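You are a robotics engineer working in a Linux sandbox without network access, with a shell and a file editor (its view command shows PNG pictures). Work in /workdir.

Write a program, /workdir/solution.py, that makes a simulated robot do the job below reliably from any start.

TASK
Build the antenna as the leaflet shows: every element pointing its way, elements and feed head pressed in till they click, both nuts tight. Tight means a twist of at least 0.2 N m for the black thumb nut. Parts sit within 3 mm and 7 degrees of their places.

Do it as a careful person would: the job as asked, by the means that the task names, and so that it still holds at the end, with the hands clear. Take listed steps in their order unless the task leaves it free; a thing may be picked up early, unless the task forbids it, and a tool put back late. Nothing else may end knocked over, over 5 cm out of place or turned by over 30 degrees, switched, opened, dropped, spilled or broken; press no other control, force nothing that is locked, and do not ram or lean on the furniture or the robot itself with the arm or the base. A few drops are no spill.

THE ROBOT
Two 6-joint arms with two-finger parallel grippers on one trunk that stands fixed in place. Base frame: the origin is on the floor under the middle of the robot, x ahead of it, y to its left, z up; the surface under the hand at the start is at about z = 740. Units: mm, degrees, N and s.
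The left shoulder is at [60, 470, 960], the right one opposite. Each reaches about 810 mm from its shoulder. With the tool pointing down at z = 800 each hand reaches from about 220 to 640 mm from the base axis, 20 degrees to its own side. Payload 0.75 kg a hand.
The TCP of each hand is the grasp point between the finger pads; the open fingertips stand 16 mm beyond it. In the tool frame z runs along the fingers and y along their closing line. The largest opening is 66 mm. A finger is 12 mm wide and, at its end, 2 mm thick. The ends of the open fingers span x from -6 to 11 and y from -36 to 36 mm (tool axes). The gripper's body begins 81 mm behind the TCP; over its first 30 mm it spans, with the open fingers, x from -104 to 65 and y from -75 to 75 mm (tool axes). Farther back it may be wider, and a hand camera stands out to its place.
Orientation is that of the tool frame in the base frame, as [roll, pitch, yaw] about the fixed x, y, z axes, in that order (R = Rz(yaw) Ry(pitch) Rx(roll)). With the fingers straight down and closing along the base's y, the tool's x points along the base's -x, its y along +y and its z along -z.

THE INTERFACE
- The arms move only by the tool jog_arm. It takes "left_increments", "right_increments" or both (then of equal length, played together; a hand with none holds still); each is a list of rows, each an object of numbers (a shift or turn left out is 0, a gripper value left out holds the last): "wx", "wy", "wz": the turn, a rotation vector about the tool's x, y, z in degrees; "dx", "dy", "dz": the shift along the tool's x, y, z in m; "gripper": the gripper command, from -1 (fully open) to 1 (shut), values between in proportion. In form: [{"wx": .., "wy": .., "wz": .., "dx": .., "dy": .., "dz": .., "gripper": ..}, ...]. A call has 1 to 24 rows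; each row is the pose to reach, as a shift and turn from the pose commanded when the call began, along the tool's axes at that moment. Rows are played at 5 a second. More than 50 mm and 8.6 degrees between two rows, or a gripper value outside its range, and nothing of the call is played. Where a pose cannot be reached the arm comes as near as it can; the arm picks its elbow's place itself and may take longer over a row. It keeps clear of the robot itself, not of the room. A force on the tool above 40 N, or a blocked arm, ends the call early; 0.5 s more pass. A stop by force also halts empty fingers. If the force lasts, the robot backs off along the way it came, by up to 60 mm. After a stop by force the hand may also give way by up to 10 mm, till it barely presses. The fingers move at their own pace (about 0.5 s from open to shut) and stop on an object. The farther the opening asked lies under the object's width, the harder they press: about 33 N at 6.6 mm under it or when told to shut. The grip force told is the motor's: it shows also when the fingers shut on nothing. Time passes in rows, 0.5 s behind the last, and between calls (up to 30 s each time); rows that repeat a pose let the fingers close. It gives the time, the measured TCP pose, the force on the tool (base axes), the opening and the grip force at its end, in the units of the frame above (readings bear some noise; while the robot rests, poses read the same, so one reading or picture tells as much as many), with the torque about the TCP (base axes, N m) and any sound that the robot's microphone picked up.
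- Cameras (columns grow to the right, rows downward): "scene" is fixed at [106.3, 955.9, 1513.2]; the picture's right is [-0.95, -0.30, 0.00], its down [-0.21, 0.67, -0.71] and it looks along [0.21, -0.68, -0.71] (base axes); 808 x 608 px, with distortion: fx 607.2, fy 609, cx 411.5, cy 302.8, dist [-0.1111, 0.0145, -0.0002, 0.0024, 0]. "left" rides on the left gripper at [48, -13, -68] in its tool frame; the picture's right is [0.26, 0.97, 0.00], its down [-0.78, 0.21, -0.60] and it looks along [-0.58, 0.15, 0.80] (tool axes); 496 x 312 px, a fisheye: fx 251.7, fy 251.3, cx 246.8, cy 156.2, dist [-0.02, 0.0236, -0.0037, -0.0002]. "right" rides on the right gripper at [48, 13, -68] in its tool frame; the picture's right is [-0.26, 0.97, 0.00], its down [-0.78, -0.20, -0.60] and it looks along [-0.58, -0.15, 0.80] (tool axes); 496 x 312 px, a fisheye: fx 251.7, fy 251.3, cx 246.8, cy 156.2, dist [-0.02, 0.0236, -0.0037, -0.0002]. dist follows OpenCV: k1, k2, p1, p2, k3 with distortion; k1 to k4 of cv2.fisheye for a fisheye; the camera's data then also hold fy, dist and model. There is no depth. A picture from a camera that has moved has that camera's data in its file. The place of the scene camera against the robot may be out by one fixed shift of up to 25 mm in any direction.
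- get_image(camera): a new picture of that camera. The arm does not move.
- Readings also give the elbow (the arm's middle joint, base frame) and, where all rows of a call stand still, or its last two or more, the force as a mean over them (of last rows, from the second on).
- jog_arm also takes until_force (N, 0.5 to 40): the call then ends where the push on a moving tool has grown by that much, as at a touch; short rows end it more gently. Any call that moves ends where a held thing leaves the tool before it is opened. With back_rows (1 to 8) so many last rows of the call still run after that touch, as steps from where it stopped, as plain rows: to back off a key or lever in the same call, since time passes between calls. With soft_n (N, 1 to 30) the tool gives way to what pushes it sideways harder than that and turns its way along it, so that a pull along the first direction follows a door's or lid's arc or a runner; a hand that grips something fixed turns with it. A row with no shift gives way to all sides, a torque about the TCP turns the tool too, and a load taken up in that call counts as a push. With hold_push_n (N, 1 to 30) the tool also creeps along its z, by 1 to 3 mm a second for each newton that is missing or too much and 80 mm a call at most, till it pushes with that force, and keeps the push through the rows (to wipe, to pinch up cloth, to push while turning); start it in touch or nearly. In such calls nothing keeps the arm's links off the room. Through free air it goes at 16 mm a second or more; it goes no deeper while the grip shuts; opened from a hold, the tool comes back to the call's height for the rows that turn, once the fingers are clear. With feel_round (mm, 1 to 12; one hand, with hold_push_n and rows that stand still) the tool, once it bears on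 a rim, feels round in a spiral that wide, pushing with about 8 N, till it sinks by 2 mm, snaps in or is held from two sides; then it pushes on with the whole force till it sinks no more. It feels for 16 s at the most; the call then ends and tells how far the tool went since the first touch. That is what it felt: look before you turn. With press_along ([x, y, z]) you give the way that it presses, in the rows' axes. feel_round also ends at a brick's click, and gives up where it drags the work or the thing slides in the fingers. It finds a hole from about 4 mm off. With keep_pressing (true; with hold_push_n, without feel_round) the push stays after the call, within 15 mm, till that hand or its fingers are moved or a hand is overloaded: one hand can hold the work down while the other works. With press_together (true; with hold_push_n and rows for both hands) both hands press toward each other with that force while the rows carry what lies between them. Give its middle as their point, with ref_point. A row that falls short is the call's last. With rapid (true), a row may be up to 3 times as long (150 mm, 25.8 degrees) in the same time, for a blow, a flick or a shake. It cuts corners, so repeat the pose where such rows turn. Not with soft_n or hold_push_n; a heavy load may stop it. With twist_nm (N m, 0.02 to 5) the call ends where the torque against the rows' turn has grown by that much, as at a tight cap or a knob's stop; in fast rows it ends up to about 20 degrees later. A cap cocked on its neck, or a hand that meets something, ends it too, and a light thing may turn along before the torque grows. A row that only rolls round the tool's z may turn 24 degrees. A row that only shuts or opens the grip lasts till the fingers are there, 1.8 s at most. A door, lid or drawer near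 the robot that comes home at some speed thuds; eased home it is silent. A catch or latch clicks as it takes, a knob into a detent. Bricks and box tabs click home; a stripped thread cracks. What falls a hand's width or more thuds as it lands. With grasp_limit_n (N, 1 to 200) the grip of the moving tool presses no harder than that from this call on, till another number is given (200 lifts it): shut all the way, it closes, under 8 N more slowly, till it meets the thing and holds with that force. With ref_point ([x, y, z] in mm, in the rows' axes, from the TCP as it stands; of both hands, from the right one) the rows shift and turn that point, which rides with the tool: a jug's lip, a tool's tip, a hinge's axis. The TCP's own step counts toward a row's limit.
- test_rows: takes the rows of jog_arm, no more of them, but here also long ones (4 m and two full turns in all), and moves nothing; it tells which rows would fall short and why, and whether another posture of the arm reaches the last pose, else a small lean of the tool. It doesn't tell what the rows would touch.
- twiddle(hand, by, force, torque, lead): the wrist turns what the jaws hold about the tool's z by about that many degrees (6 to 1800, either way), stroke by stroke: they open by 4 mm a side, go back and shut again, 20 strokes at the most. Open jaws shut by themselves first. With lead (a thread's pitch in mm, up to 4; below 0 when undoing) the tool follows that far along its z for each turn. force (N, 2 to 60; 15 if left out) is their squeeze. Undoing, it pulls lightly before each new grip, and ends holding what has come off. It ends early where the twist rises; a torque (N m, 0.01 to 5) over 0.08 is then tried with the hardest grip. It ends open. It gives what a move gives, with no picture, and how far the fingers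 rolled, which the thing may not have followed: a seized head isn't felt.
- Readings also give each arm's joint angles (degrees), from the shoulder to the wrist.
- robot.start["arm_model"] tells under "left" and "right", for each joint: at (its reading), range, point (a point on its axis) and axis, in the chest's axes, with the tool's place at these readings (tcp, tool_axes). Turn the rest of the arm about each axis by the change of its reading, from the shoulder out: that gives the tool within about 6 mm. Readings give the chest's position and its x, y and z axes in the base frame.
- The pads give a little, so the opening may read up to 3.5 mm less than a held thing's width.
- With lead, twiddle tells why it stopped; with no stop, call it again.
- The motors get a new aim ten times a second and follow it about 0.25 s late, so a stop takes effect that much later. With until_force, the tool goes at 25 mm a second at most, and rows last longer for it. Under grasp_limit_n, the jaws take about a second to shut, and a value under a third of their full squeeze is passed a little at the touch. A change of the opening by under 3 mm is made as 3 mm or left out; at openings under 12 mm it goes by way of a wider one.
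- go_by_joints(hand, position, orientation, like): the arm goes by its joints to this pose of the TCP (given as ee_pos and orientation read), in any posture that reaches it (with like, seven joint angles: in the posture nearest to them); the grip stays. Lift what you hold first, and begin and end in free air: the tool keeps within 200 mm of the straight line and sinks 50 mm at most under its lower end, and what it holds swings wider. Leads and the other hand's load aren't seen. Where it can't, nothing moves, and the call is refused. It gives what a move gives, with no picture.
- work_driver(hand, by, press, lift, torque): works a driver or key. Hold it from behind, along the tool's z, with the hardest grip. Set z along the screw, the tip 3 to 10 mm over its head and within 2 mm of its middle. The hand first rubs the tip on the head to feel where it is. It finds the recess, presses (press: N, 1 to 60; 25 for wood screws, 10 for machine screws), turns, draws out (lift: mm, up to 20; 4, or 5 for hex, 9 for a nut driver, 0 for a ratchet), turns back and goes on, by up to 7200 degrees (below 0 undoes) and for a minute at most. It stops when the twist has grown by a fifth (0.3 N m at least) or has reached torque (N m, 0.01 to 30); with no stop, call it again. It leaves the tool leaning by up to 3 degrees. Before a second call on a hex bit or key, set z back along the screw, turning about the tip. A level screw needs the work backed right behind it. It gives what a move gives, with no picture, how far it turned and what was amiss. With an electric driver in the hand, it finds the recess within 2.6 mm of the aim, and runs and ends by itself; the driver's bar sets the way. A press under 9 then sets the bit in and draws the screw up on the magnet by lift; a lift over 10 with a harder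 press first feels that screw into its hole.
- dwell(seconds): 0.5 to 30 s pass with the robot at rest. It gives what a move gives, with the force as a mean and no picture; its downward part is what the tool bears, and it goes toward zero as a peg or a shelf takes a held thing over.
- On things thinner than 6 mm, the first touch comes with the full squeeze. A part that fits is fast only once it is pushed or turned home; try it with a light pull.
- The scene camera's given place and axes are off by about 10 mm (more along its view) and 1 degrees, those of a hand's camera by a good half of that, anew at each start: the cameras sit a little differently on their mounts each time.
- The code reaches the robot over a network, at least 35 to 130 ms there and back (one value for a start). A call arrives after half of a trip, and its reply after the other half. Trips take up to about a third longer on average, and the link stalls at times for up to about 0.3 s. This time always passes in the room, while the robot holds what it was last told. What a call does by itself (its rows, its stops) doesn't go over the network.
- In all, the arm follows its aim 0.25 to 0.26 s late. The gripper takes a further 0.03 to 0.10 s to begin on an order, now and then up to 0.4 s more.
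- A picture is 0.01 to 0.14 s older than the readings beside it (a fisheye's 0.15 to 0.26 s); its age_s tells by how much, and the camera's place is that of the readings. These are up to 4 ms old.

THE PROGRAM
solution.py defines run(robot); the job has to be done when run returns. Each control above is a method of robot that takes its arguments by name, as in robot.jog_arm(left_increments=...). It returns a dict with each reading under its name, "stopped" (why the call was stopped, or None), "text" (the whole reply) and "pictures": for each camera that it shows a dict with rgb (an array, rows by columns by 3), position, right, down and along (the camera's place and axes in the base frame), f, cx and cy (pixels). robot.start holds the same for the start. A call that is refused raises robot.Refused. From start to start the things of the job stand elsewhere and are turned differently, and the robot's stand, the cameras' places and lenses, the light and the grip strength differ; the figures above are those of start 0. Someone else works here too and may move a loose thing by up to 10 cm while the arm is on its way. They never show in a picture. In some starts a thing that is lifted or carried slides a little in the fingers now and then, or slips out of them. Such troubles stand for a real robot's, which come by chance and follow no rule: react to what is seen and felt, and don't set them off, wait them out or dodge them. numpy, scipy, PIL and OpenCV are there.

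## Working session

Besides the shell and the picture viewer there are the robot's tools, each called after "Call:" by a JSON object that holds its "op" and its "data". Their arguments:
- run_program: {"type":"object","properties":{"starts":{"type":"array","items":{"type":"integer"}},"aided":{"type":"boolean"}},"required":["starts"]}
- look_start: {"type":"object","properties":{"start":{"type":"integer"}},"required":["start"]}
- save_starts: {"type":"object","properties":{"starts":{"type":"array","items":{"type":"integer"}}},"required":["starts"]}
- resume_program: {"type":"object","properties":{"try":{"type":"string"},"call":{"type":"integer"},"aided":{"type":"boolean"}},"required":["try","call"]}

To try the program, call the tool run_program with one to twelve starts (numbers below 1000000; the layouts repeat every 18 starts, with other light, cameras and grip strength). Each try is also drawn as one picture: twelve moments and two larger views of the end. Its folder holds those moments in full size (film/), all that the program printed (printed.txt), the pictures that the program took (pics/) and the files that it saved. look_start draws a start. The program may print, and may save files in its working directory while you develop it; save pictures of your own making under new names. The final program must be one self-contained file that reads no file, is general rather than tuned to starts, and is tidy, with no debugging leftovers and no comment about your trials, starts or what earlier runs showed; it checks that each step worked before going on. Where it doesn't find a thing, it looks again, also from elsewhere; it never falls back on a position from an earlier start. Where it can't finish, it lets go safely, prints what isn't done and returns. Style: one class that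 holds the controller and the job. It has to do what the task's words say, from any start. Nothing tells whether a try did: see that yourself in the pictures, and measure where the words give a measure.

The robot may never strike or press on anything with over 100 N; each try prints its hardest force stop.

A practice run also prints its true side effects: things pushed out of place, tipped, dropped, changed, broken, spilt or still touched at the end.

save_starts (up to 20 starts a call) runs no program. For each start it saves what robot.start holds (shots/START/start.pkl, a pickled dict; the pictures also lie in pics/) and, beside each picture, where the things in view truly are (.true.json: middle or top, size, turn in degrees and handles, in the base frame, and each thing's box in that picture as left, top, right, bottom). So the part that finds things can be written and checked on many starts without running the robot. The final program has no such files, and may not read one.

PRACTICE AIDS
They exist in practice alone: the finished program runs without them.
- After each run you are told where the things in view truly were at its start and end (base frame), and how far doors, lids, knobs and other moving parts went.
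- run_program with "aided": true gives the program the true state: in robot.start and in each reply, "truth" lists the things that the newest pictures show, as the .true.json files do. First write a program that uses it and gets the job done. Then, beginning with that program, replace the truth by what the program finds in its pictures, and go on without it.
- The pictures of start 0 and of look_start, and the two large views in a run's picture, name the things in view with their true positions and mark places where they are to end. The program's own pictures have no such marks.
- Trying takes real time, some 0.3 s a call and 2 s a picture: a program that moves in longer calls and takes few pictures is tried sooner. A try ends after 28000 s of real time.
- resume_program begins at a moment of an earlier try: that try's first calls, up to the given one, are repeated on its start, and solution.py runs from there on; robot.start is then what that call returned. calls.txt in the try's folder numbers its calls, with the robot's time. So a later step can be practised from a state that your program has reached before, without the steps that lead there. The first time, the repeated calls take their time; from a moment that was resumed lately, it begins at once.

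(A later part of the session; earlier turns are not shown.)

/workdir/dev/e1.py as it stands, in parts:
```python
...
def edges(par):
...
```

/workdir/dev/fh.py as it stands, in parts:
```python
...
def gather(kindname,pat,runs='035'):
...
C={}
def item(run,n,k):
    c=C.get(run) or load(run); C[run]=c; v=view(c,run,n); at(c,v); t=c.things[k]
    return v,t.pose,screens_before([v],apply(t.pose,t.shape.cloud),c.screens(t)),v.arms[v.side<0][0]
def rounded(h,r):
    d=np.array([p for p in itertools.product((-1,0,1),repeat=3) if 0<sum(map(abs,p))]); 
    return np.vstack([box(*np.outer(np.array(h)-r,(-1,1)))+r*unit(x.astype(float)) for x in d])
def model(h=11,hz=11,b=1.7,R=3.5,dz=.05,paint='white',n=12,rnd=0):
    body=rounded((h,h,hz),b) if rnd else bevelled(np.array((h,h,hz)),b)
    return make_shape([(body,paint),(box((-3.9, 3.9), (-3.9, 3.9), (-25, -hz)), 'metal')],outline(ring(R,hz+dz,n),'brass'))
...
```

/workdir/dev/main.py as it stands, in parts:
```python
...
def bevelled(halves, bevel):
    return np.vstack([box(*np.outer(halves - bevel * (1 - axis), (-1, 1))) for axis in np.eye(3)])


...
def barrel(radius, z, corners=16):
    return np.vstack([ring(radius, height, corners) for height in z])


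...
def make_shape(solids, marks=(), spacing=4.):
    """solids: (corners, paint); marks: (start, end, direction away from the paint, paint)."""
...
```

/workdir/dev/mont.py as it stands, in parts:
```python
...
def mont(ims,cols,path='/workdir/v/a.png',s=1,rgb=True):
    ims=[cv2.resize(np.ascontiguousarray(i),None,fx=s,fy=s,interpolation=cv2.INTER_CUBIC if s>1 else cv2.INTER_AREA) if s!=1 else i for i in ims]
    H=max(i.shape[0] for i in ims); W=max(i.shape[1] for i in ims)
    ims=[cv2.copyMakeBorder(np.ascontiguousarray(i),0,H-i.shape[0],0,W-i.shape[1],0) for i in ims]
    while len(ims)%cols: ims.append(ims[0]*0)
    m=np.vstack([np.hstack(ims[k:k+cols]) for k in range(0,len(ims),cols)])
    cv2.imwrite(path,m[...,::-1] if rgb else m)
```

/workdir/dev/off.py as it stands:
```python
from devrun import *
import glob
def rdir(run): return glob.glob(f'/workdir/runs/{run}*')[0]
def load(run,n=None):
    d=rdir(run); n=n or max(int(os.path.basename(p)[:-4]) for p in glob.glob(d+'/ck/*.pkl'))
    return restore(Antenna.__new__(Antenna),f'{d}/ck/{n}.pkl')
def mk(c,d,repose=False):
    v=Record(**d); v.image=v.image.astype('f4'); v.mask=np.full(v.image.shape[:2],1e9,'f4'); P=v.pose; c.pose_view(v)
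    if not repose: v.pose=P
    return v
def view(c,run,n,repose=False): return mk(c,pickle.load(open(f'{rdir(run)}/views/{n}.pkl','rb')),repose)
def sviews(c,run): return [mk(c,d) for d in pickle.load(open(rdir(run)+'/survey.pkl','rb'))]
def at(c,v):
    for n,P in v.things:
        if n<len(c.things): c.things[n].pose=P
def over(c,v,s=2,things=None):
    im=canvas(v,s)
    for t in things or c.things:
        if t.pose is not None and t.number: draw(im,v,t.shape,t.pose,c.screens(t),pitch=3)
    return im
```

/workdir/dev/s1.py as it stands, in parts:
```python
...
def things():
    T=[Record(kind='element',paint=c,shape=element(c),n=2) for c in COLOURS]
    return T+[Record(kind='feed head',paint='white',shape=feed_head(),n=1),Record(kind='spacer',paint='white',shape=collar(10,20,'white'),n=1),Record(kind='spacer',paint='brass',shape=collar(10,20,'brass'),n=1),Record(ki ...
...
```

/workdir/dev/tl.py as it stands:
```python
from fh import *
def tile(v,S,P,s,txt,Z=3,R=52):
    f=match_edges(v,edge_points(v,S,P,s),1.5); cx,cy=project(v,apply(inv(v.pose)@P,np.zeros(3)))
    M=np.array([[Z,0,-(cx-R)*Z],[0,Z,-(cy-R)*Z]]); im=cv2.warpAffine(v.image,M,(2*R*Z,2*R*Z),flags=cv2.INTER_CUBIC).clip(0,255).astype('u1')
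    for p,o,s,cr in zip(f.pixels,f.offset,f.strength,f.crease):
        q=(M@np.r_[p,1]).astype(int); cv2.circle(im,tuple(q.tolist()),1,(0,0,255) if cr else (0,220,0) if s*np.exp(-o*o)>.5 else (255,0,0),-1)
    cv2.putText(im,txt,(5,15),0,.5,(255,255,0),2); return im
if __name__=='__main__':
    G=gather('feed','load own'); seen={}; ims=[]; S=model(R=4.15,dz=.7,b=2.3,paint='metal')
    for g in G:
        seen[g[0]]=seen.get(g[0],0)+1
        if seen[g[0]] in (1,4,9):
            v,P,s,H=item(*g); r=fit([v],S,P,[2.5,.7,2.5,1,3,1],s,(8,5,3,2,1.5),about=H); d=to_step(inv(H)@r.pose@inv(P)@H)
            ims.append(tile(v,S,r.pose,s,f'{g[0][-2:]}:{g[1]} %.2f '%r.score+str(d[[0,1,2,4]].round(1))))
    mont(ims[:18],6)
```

View /workdir/v/a.png

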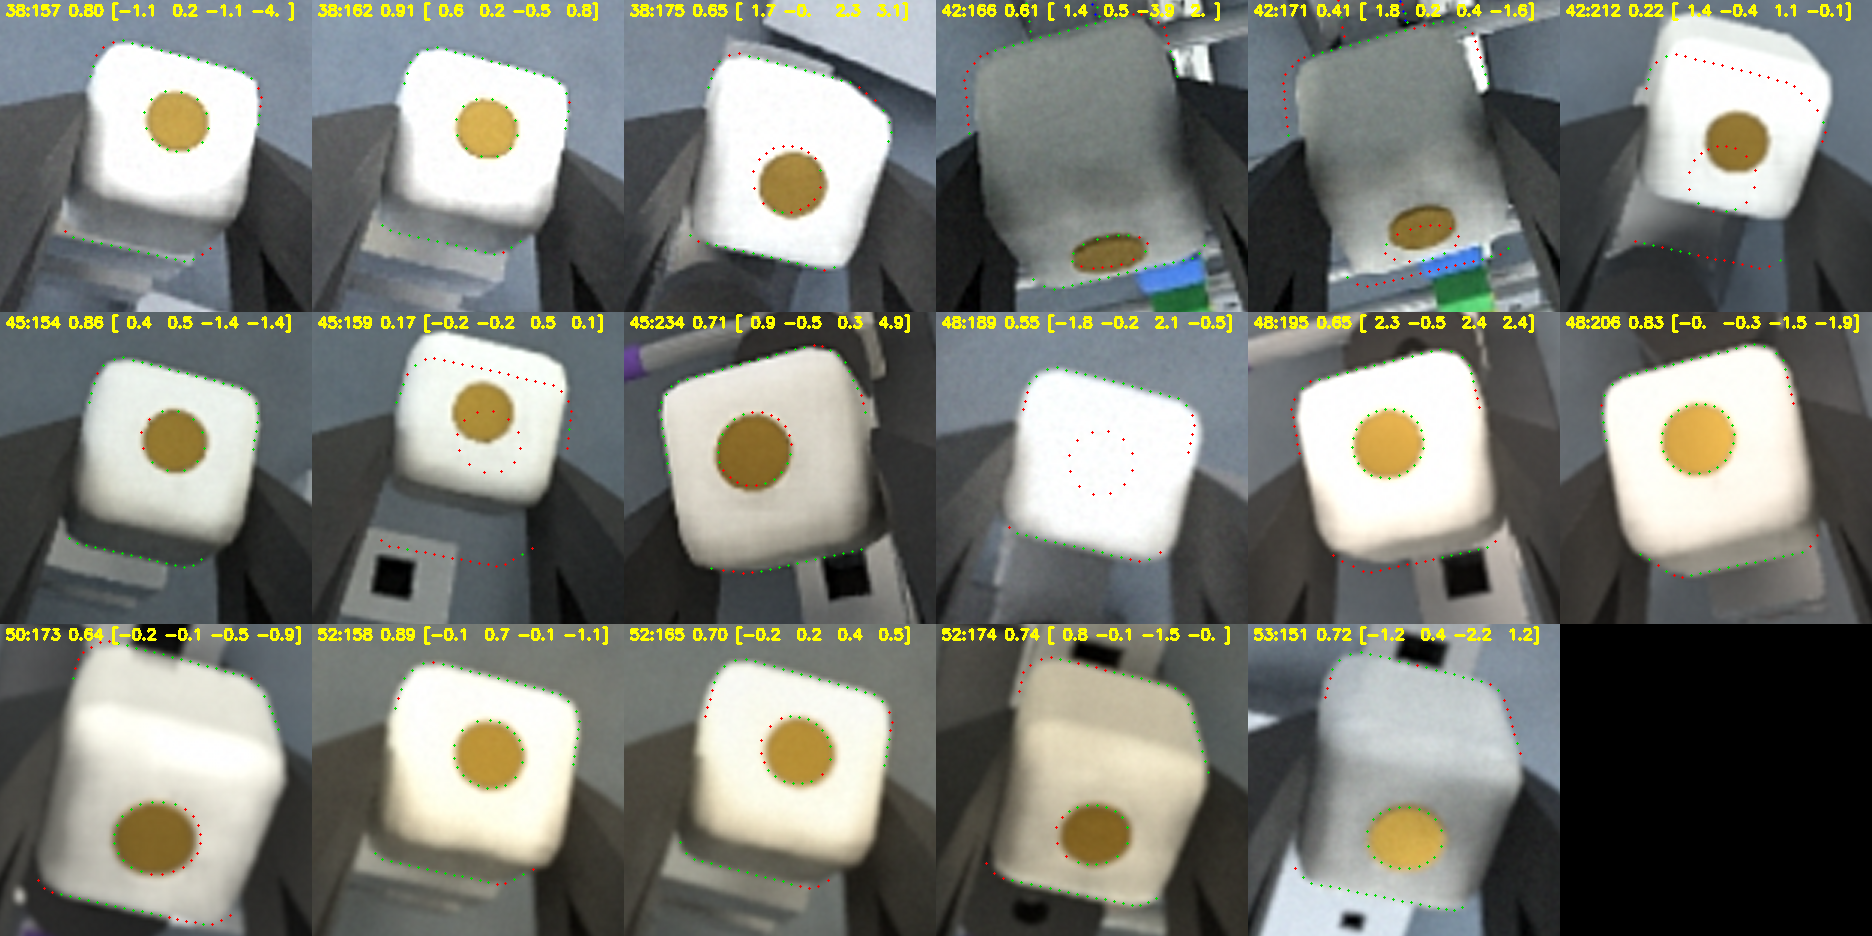

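```bash
cd /workdir/dev; export OMP_NUM_THREADS=1 OPENBLAS_NUM_THREADS=1; cat > x.py <<'E'
from fh import *
def pickn(G,every):
    seen={}; I=[]
    for g in G:
        seen[g[0]]=seen.get(g[0],0)+1
        if seen[g[0]]%every==1: I.append(item(*g))
    return I
sets=dict(own=pickn(gather('feed','load own'),3),other=pickn(gather('feed','load other'),2),table=pickn(gather('feed','confirm True'),3)); print({k:len(v) for k,v in sets.items()})
def sc(**k):
    S=model(**k); o=[]
    for n,I in sets.items():
        s=np.array([fit([v],S,P,[2.5,.7,2.5,1,3,1] if n=='own' else [3,3,3,4,4,4],s,(8,5,3,2,1.5),about=H).score for v,P,s,H in I]); o.append(f'{n} {np.percentile(s,25):.2f} {s.mean():.3f}')
    print(k,*o,flush=True)
sc(n=6)
for paint in ('white','metal'):
  for b,rnd in ((2.3,0),(2.8,0),(3,1),(3.8,1)): sc(R=4.1,dz=.7,b=b,rnd=rnd,paint=paint)
for h in (10.8,11.2): sc(R=4.1,dz=.7,b=3.4,rnd=1,paint='metal',h=h,hz=h)
for dz in (.4,1): sc(R=4.1,dz=dz,b=3.4,rnd=1,paint='metal')
E
python3 x.py; sed -n '/^def find_part/,/^def /p;/^def slipped_poses/,/^def /p;/^def best_fit/,/^def /p;/^def merit/,/^def /p;/^def clearly_best/,/^def /p' ../src/f_find.py
```

```text
{'own': 24, 'other': 13, 'table': 12}
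{'n': 6} own 0.44 0.501 other 0.41 0.471 table 0.62 0.672
{'R': 4.1, 'dz': 0.7, 'b': 2.3, 'rnd': 0, 'paint': 'white'} own 0.53 0.603 other 0.41 0.492 table 0.64 0.725
{'R': 4.1, 'dz': 0.7, 'b': 2.8, 'rnd': 0, 'paint': 'white'} own 0.52 0.600 other 0.39 0.494 table 0.65 0.729
{'R': 4.1, 'dz': 0.7, 'b': 3, 'rnd': 1, 'paint': 'white'} own 0.52 0.611 other 0.39 0.497 table 0.65 0.731
{'R': 4.1, 'dz': 0.7, 'b': 3.8, 'rnd': 1, 'paint': 'white'} own 0.55 0.612 other 0.35 0.488 table 0.65 0.732
{'R': 4.1, 'dz': 0.7, 'b': 2.3, 'rnd': 0, 'paint': 'metal'} own 0.53 0.642 other 0.42 0.532 table 0.69 0.731
{'R': 4.1, 'dz': 0.7, 'b': 2.8, 'rnd': 0, 'paint': 'metal'} own 0.56 0.652 other 0.45 0.537 table 0.65 0.730
{'R': 4.1, 'dz': 0.7, 'b': 3, 'rnd': 1, 'paint': 'metal'} own 0.52 0.653 other 0.40 0.517 table 0.68 0.735
{'R': 4.1, 'dz': 0.7, 'b': 3.8, 'rnd': 1, 'paint': 'metal'} own 0.57 0.684 other 0.42 0.535 table 0.66 0.740
{'R': 4.1, 'dz': 0.7, 'b': 3.4, 'rnd': 1, 'paint': 'metal', 'h': 10.8, 'hz': 10.8} own 0.58 0.670 other 0.44 0.536 table 0.65 0.731
{'R': 4.1, 'dz': 0.7, 'b': 3.4, 'rnd': 1, 'paint': 'metal', 'h': 11.2, 'hz': 11.2} own 0.53 0.669 other 0.47 0.554 table 0.68 0.746
{'R': 4.1, 'dz': 0.4, 'b': 3.4, 'rnd': 1, 'paint': 'metal'} own 0.50 0.663 other 0.42 0.521 table 0.67 0.735
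{'R': 4.1, 'dz': 1, 'b': 3.4, 'rnd': 1, 'paint': 'metal'} own 0.51 0.665 other 0.42 0.524 table 0.69 0.746
def slipped_poses(views, thing, pinch, screens, count=6):
    """The poses, of those into which a part can slide or swing in a pinch, that suit the paints in the views best."""
    angle, x, z = (axis.ravel() for axis in np.meshgrid(range(-90, 91, 5), range(-21, 22, 3), range(-9, 10, 3)))
    poses = pinch @ turn('y', angle) @ move(x, 0, z) @ inv(pinch) @ thing.pose
    scores = -abs(angle) / 400 - np.hypot(x, z) / 150 - 9 * (distance(thing.shape, apply(inv(poses), pinch[:3, 3])) > 2)
    for points, paint in thing.shape.patches:
        scores += paint_share(views, apply(poses, points), paint, screens).mean(1) * (.5 if paint == 'metal' else 1)
    best = []
    for _ in range(count):
        best.append(scores.argmax())
        scores[(abs(angle - angle[best[-1]]) < 8) & (np.hypot(x - x[best[-1]], z - z[best[-1]]) < 5)] = -9
    return poses[best]


def merit(result):
def merit(result):
    """Counts the edges that a fit explains against those that it leaves unexplained."""
    return (result.good - .45).sum()


def clearly_best(expected, other):
def clearly_best(expected, other):
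    return other if merit(other) > merit(expected) + 2 + .05 * expected.count else expected


def best_fit(views, shape, guesses, spread, screens, reach=4):
def best_fit(views, shape, guesses, spread, screens, reach=4):
    """The best fit from any of the guesses that keeps above the bench."""
    screens = screens_before(views, apply(guesses, shape.cloud).reshape(-1, 3), screens)
    tries = [fit(views, shape, guess, spread, screens, (reach, reach / 2)) for guess in guesses if headroom(shape, guess) > -9]
    tries = [fit(views, shape, result.pose, spread, screens, (3, 2, 1.5)) for result in sorted(tries, key=merit)[-4:]]
    return max((result for result in tries if result.count > 8 and headroom(shape, result.pose) > -6), key=merit,
               default=Record(pose=guesses[0], score=0., count=0, good=np.zeros(0)))


def find_part(views, thing, point, screens):
def find_part(views, thing, point, screens):
    """The best fit of a small part around a point."""
    views = nearest_views(views, point, screens, 4)
    if views and thing.kind == 'element':
        guesses = rod_poses(views, thing, point, screens)
    else:
        two_ways = thing.kind != 'spacer'
        upright = turn('z', np.arange(0, 90 if thing.kind == 'feed head' else 1, 18.))
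        lying = turn('z', np.arange(0, 360 if two_ways else 180, 20.)) @ turn('x', 90)
        guesses = move(*point) @ np.concatenate([upright, lying] + [upright @ turn('x', 180)] * two_ways)
    return best_fit(views, thing.shape, guesses, [5, 5, 5, 8, 8, 8], screens)
```

```bash
cd /workdir/dev; export OMP_NUM_THREADS=1 OPENBLAS_NUM_THREADS=1; cat > x.py <<'E'
from tl import *
G={(r[-2:],n):(r,n,k) for r,n,k in gather('element','load own')}; ims=[]
for key in [('38',56),('38',121),('42',120),('42',157),('43',54),('43',86),('43',94),('48',35),('48',63),('50',151),('51',73),('51',79)]:
    g=G[key]; v,P,s,H=item(*g); S=C[g[0]].things[g[2]].shape; S=Record(**{**vars(S),'edges':S.edges[S.edges[:,19]!=2]})
    r=fit([v],S,P,[2,.5,1.2,1,.7,1],s,(8,5,3,2,1.5),about=H); ims.append(tile(v,S,r.pose,s,f'{key} %.2f/%d'%(r.score,r.count),3,52))
mont(ims,6)
I=[(item(*g),C[g[0]].things[g[2]].paint) for g in list(G.values())[::3]]
def el(colour,b,rnd,h=(9,9,8)):
    end = LENGTHS[COLOURS.index(colour)] - 9
    S=make_shape([(rounded(h,b) if rnd else bevelled(np.array(h), b), colour), (box((-3.9, 3.9), (-3.9, 3.9), (-20, -8)), 'metal'),(barrel(4, (9, end - 12), 12)[:, ::-1], 'metal'), (barrel(4.7, (end - 12, end), 12)[:, ::-1], colour)])
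    S.edges=S.edges[S.edges[:,19]!=2]; return S
for a in ((1.4,0),(1.9,0),(2.4,1),(3,1),(3.6,1),(3,1,(9,9,8.4)),(3,1,(9,9,7.6)),(3,1,(9.3,9.3,8))):
    M={p:el(p,*a) for p in COLOURS}; s=np.array([fit([v],M[p],P,[2,.5,1.2,1,.7,1],s,(8,5,3,2,1.5),about=H).score for (v,P,s,H),p in I]); print(a,len(s),np.percentile(s,(10,25,50)).round(2),s.mean().round(3),flush=True)
E
python3 x.py
```

```text
(1.4, 0) 85 [0.55 0.64 0.75] 0.712
(1.9, 0) 85 [0.48 0.56 0.67] 0.643
(2.4, 1) 85 [0.48 0.6  0.68] 0.658
(3, 1) 85 [0.37 0.44 0.51] 0.524
(3.6, 1) 85 [0.29 0.36 0.43] 0.443
(3, 1, (9, 9, 8.4)) 85 [0.44 0.53 0.61] 0.595
(3, 1, (9, 9, 7.6)) 85 [0.32 0.4  0.46] 0.484
(3, 1, (9.3, 9.3, 8)) 85 [0.46 0.57 0.65] 0.637
```

View /workdir/v/a.png

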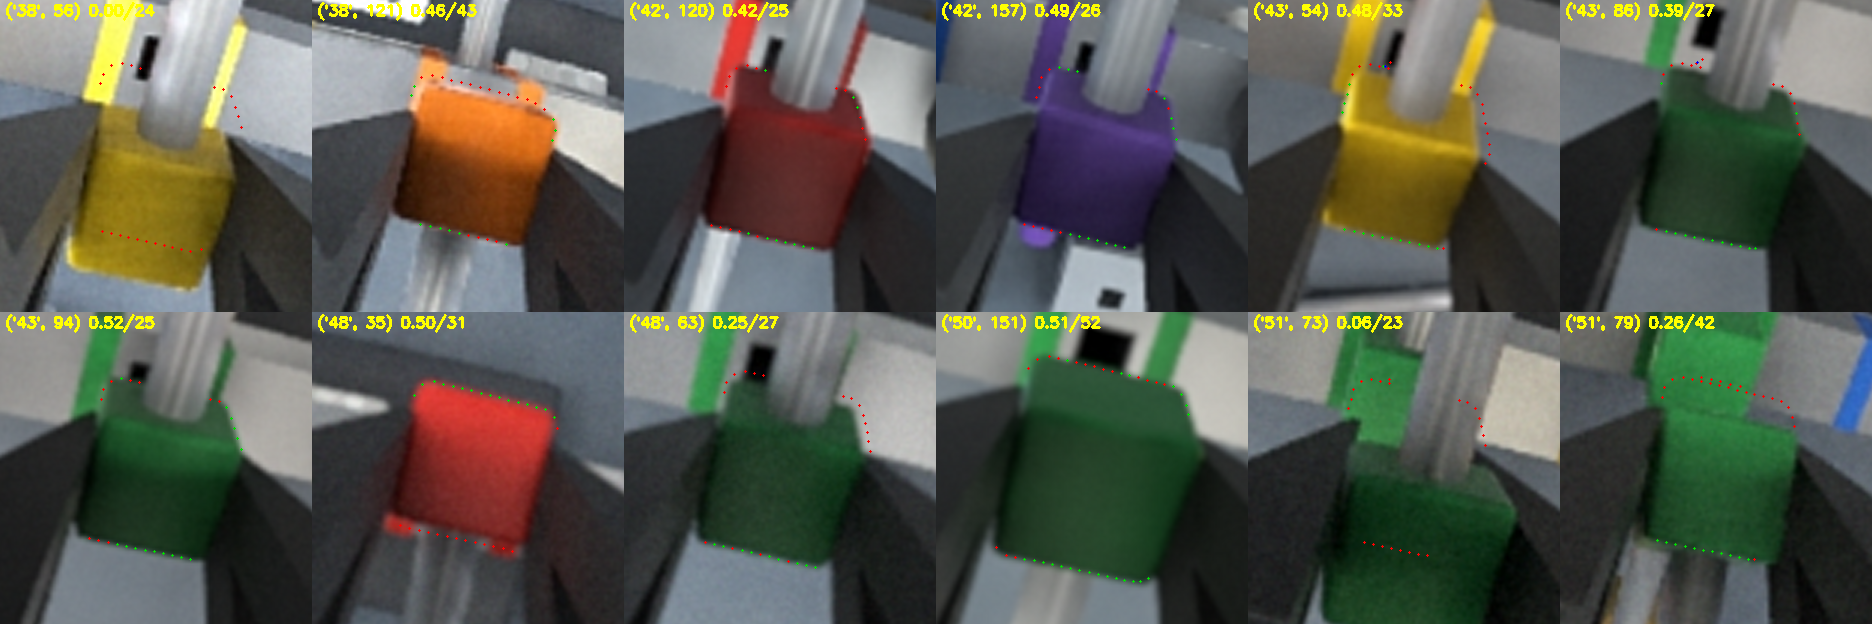

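```bash
cd /workdir; wc -l src/*.py; cat src/h_ctl.py
```

```text
    87 src/a_geo.py
    90 src/b_shape.py
   127 src/c_models.py
   145 src/d_see.py
    95 src/e_kin.py
   234 src/f_find.py
   186 src/g_plan.py
   203 src/h_ctl.py
   340 src/i_look.py
   126 src/j_route.py
   353 src/k_skill.py
   152 src/l_job.py
  2138 total

class Antenna:
    """The controller and the job. A step that goes wrong raises RuntimeError, and the job takes it up again."""

    def __init__(self, robot):
        self.robot = robot
        self.arms = [Record(name=name, side=side, errors=USUAL_ERRORS, sightings=[], lead=np.zeros(6), masks={},
                            gain=None, load=None, parked=False) for name, side in (('left', 1), ('right', -1))]
        self.things, self.tried, self.snapped, self.dice = [], None, False, np.random.default_rng(0)
        self.add('robot', robot_base(), 'black', np.eye(4))
        self.boom = self.add('lower boom', lower_boom(), 'many')
        for colour in COLOURS:
            self.add_parts('element', colour, element(colour), 2)
        self.add_parts('spacer', 'brass', spacer('brass'))
        self.add_parts('spacer', 'white', spacer('white'))
        self.add_parts('upper boom', 'many', upper_boom())
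        self.add_parts('nut', 'black', thumb_nut(), 2)
        self.add_parts('feed head', 'white', feed_head())
        self.steps = self.leaflet_steps()
        self.read(robot.start)
        for arm in self.arms:
            picture = robot.start['pictures'][arm.name]
            arm.mount = inv(arm.tool @ TIP) @ frame(picture['position'], picture['along'], picture['right'])

    def add(self, kind, shape, paint, pose=None, loose=False, **more):
        self.things.append(Record(number=len(self.things), kind=kind, shape=shape, paint=paint, pose=pose, loose=loose, **more))
        return self.things[-1]

    def add_parts(self, kind, paint, shape, count=1):
        same, alike, resting = attitudes(kind, shape)
        for _ in range(count):
            self.add(kind, shape, paint, loose=True, same=same, alike=alike, resting=resting, grasps=make_grasps(kind, shape),
                     last_seen=None, vain_searches=0)

    def other(self, arm):
        return self.arms[arm is self.arms[0]]

    def holder(self, thing):
        return next((arm for arm in self.arms if arm.load is thing), None)

    # ------------------------------------------------------------ moving

    def read(self, reply):
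        self.reply = reply
        self.snapped |= bool(re.search('heard.*(snap|click)', reply['text']))
        for arm in self.arms:
            arm.tool = move(*reply[arm.name + '_ee_pos'])
            arm.tool[:3, :3] = Rotation.from_euler('xyz', reply[arm.name + '_orientation'], degrees=True).as_matrix()
            arm.opening = reply[arm.name + '_gripper_width']
            self.take_readings(arm, solve_joints(arm.side, arm.tool))
        return reply

    @staticmethod
    def take_readings(arm, readings):
        arm.readings = readings
        arm.joints = readings + joint_errors(arm.side, readings, arm.errors)
        arm.pose = links(arm.side, arm.joints)[-1] @ TIP
        if arm.load:
            arm.load.pose = arm.pose @ inv(arm.grasp['pose'])

    def jog(self, arm, steps, opening=None, **options):
        """Plays steps (mm and degrees) from the commanded pose of the tool."""
        rows = [dict(zip(('dx', 'dy', 'dz', 'wx', 'wy', 'wz'), (step * [.001, .001, .001, 1, 1, 1]).tolist()))
                for step in np.asarray(steps, float)]
        if opening is not None:
            rows = [dict(row, gripper=float(np.clip(1 - 2 * opening / OPEN, -1, 1))) for row in rows]
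        try:
            return self.read(self.robot.jog_arm(**{arm.name + '_increments': rows}, **options))
        except self.robot.Refused as refusal:
            raise RuntimeError(f'a move of the {arm.name} arm was refused: {refusal}') from refusal

    def follow(self, arm, path, opening=None, extra=0., **until):
        """Leads the joints through true angles, one set a row, aiming each ahead by as much as friction holds it back.
        until: what is to end the move early. Tells whether that came about."""
        reached, lead, aims = arm.readings, np.clip(arm.lead, -FRICTION, FRICTION), [arm.readings + arm.lead]
        for target in path - joint_errors(arm.side, path, arm.errors):
            moving = abs(target - reached) > .02
            lead, reached = np.where(moving, np.sign(target - reached) * FRICTION, lead), np.where(moving, target, reached)
            aims.append(reached + lead * (1 + extra))
        poses = links(arm.side, aims - SAG)[-1]
        far, turned = gap(poses[:-1], poses[1:])
        counts = np.maximum(far / 44, turned / 7.8).astype(int) + 1
        aims = np.vstack([aims[0], *[np.linspace(a, b, n + 1)[1:] for a, b, n in zip(aims, aims[1:], counts)], aims[-1]])
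        poses = links(arm.side, aims - SAG)[-1]
        for first in range(0, len(poses) - 1, 24):
            stopped = self.jog(arm, to_step(inv(poses[first]) @ poses[first + 1:first + 25]), opening, **until)['stopped']
            far, turned = gap(arm.tool, poses[first:first + 25][-1])
            if stopped or far > 40 or turned > 9:
                arm.lead = SAG
                if stopped and until:
                    return True
                raise RuntimeError(f'the {arm.name} arm was stopped: {stopped or "it fell short"}')
        arm.lead = lead
        return False

    def bear(self, arm, path, forces, **until):
        """Follows a path while the hand bears straight down on something with some forces, one a row."""
        path = path - np.outer(forces, give(arm.side, arm.joints))
        stopped = self.follow(arm, path, **until)
        arm.lead = arm.lead + (path[-1] - arm.joints) * (not stopped)
        return stopped

    def line(self, arm, goal, opening=None, pace=12.):
        """Moves the fingertips straight to a pose, easing in."""
        far, turned = gap(arm.pose, goal)
        shares = np.linspace(0, 1, int(max(far / pace, turned / 4) + 2.5))[1:]
        path = solve_joints(arm.side, between(arm.pose, goal, np.sin(shares * np.pi / 2)) @ inv(TIP))
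        if leeway(path).min() < -4:
            raise RuntimeError(f'the {arm.name} arm cannot reach that far')
        self.follow(arm, path, opening)

    def settle(self, arm, goal, tolerances, point=(0, 0, 0)):
        """Nudges the joints until a point that rides with the hand is where it is when the hand is at the goal.
        tolerances: along and about the room's axes. Joints that need not turn back for it do most of the work.
        Where the hand meets something, it gives up and takes back the nudges that went into pressing."""
        stuck, owed, best, idle = np.zeros(6), np.zeros(6), np.inf, 0
        for _ in range(14):
            poses = links(arm.side, arm.joints + np.r_[np.zeros((1, 6)), np.eye(6) / 10])[-1] @ TIP
            errors = np.c_[apply(poses, point) - apply(goal, point), to_step(poses @ inv(goal))[:, 3:]] / tolerances
            if abs(errors[0]).max() < 1:
                return True
            idle = idle + 1 if abs(norm(errors[0]) - best) < .15 * best else 0
            best = best if idle else norm(errors[0])
            if idle > 2:
                break
            slopes, effort = (errors[1:] - errors[0]).T * 10, np.full(6, .5)
            for _ in range(2):
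                change = -np.linalg.solve(slopes.T @ slopes + np.diag(effort), slopes.T @ errors[0])
                effort = np.where(change * arm.lead < 0, 40 * FRICTION, .5)
            change = np.where(abs(change) * norm(slopes, axis=0) > .25, .85 * change, 0)
            before, extra = arm.joints, np.where(change * arm.lead < 0, -CAUTION, .3 * (stuck * change > 0))
            self.follow(arm, (arm.joints + change)[None], extra=extra)
            stuck = np.where((arm.joints - before) * change < .25 * change ** 2, change, 0)
            owed = np.where((stuck != 0) | (change == 0), owed + stuck + extra * arm.lead, 0)
        arm.lead = arm.lead + owed
        self.follow(arm, arm.joints[None])
        return False

    def sweep(self, arm, stations, opening=None, pace=32.):
        """Moves by the joints through stations of true angles."""
        path = joint_path(arm.side, [arm.joints, *stations], pace)
        self.follow(arm, np.vstack([path[1:-1], path[-1] + (path[-2] - path[-1]) * np.array([[.45], [.15], [0]])]), opening)


    def surroundings(self, arm, *apart, hands=True):
        """Points on all that an arm has to keep clear of."""
        other = self.other(arm)
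        bodies = [(thing.shape, thing.pose) for thing in self.things
                  if thing.pose is not None and thing is not arm.load and thing not in apart]
        bodies += [(hand_shape(other.side, round(other.opening)), other.pose)] * hands
        return np.vstack([apply(pose, shape.cloud) for shape, pose in bodies])

    @staticmethod
    def room(arm, pose, points, opening=None):
        """How far a hand at a pose, and what it holds, keep from the points and from the bench."""
        bodies = [(hand_shape(arm.side, round(opening or arm.opening)), pose)]
        if arm.load:
            bodies.append((arm.load.shape, pose @ inv(arm.grasp['pose'])))
        return min(min(clearance(shape, place, points), headroom(shape, place)) for shape, place in bodies)

    def travel(self, arm, goal, opening=None):
        """Moves by the joints to a pose, round whatever is in the way."""
        def joints_at(pose):
            return np.clip(solve_joints(arm.side, pose @ inv(TIP)), LOWEST + 1, HIGHEST - 1)

        def trouble(index):
            poses = links(arm.side, joint_path(arm.side, [arm.joints, *ways[index]], 10))[-1] @ TIP
            steps = np.arange(len(poses))
            needed = np.minimum(15, np.minimum(ends[0] - 2 + 2 * steps, ends[1] - 2 + 2 * steps[::-1]))
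            margin = body_room(arm.side, poses, widest)
            cost = 2 * max(0, min(22, margin[0], margin[-1]) - margin.min())
            for step in np.argsort(poses[:, 2, 3]):
                room = self.room(arm, poses[step], points, widest)
                cost += max(0, needed[step] - room) ** 2 / 5
                if cost > 60 or room < min(3, needed[step]):
                    return np.inf
            return cost

        def exits(pose):
            poses = [move(z=height) @ pose for height in (0, 40, 100, 170)]
            return [joints_at(pose) for pose in poses + [pose @ move(z=-back) for back in (60, 130) if lean(pose) > 15]]

        points, widest, end = self.surroundings(arm), max(arm.opening, opening or 0), joints_at(goal)
        ends = [self.room(arm, pose, points, widest) for pose in (arm.pose, goal)]
        ways = [[end]]
        for first, last in itertools.product(exits(arm.pose), exits(goal)):
            middle = links(arm.side, (first + last) / 2)[-1] @ TIP
            ways.append([first, last, end])
            ways += [[first, joints_at(placed(middle, (x, middle[1, 3], z))), last, end] for x, z in ((380, 950), (420, 1030))]
        lengths = np.array([norm(np.diff([arm.joints, *way], axis=0), axis=1).sum() / 25 for way in ways])
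        index = cheapest(lengths, trouble)[1]
        if index is None:
            raise RuntimeError(f'the {arm.name} arm finds no free way')
        arm.parked = False
        self.sweep(arm, ways[index], opening)

    def park(self, arm):
        if not arm.parked:
            self.travel(arm, move(280, 540 * arm.side, 1000) @ DOWN)
            arm.parked = True

    def set_fingers(self, arm, opening):
        self.jog(arm, np.zeros((3, 6)), opening)
```

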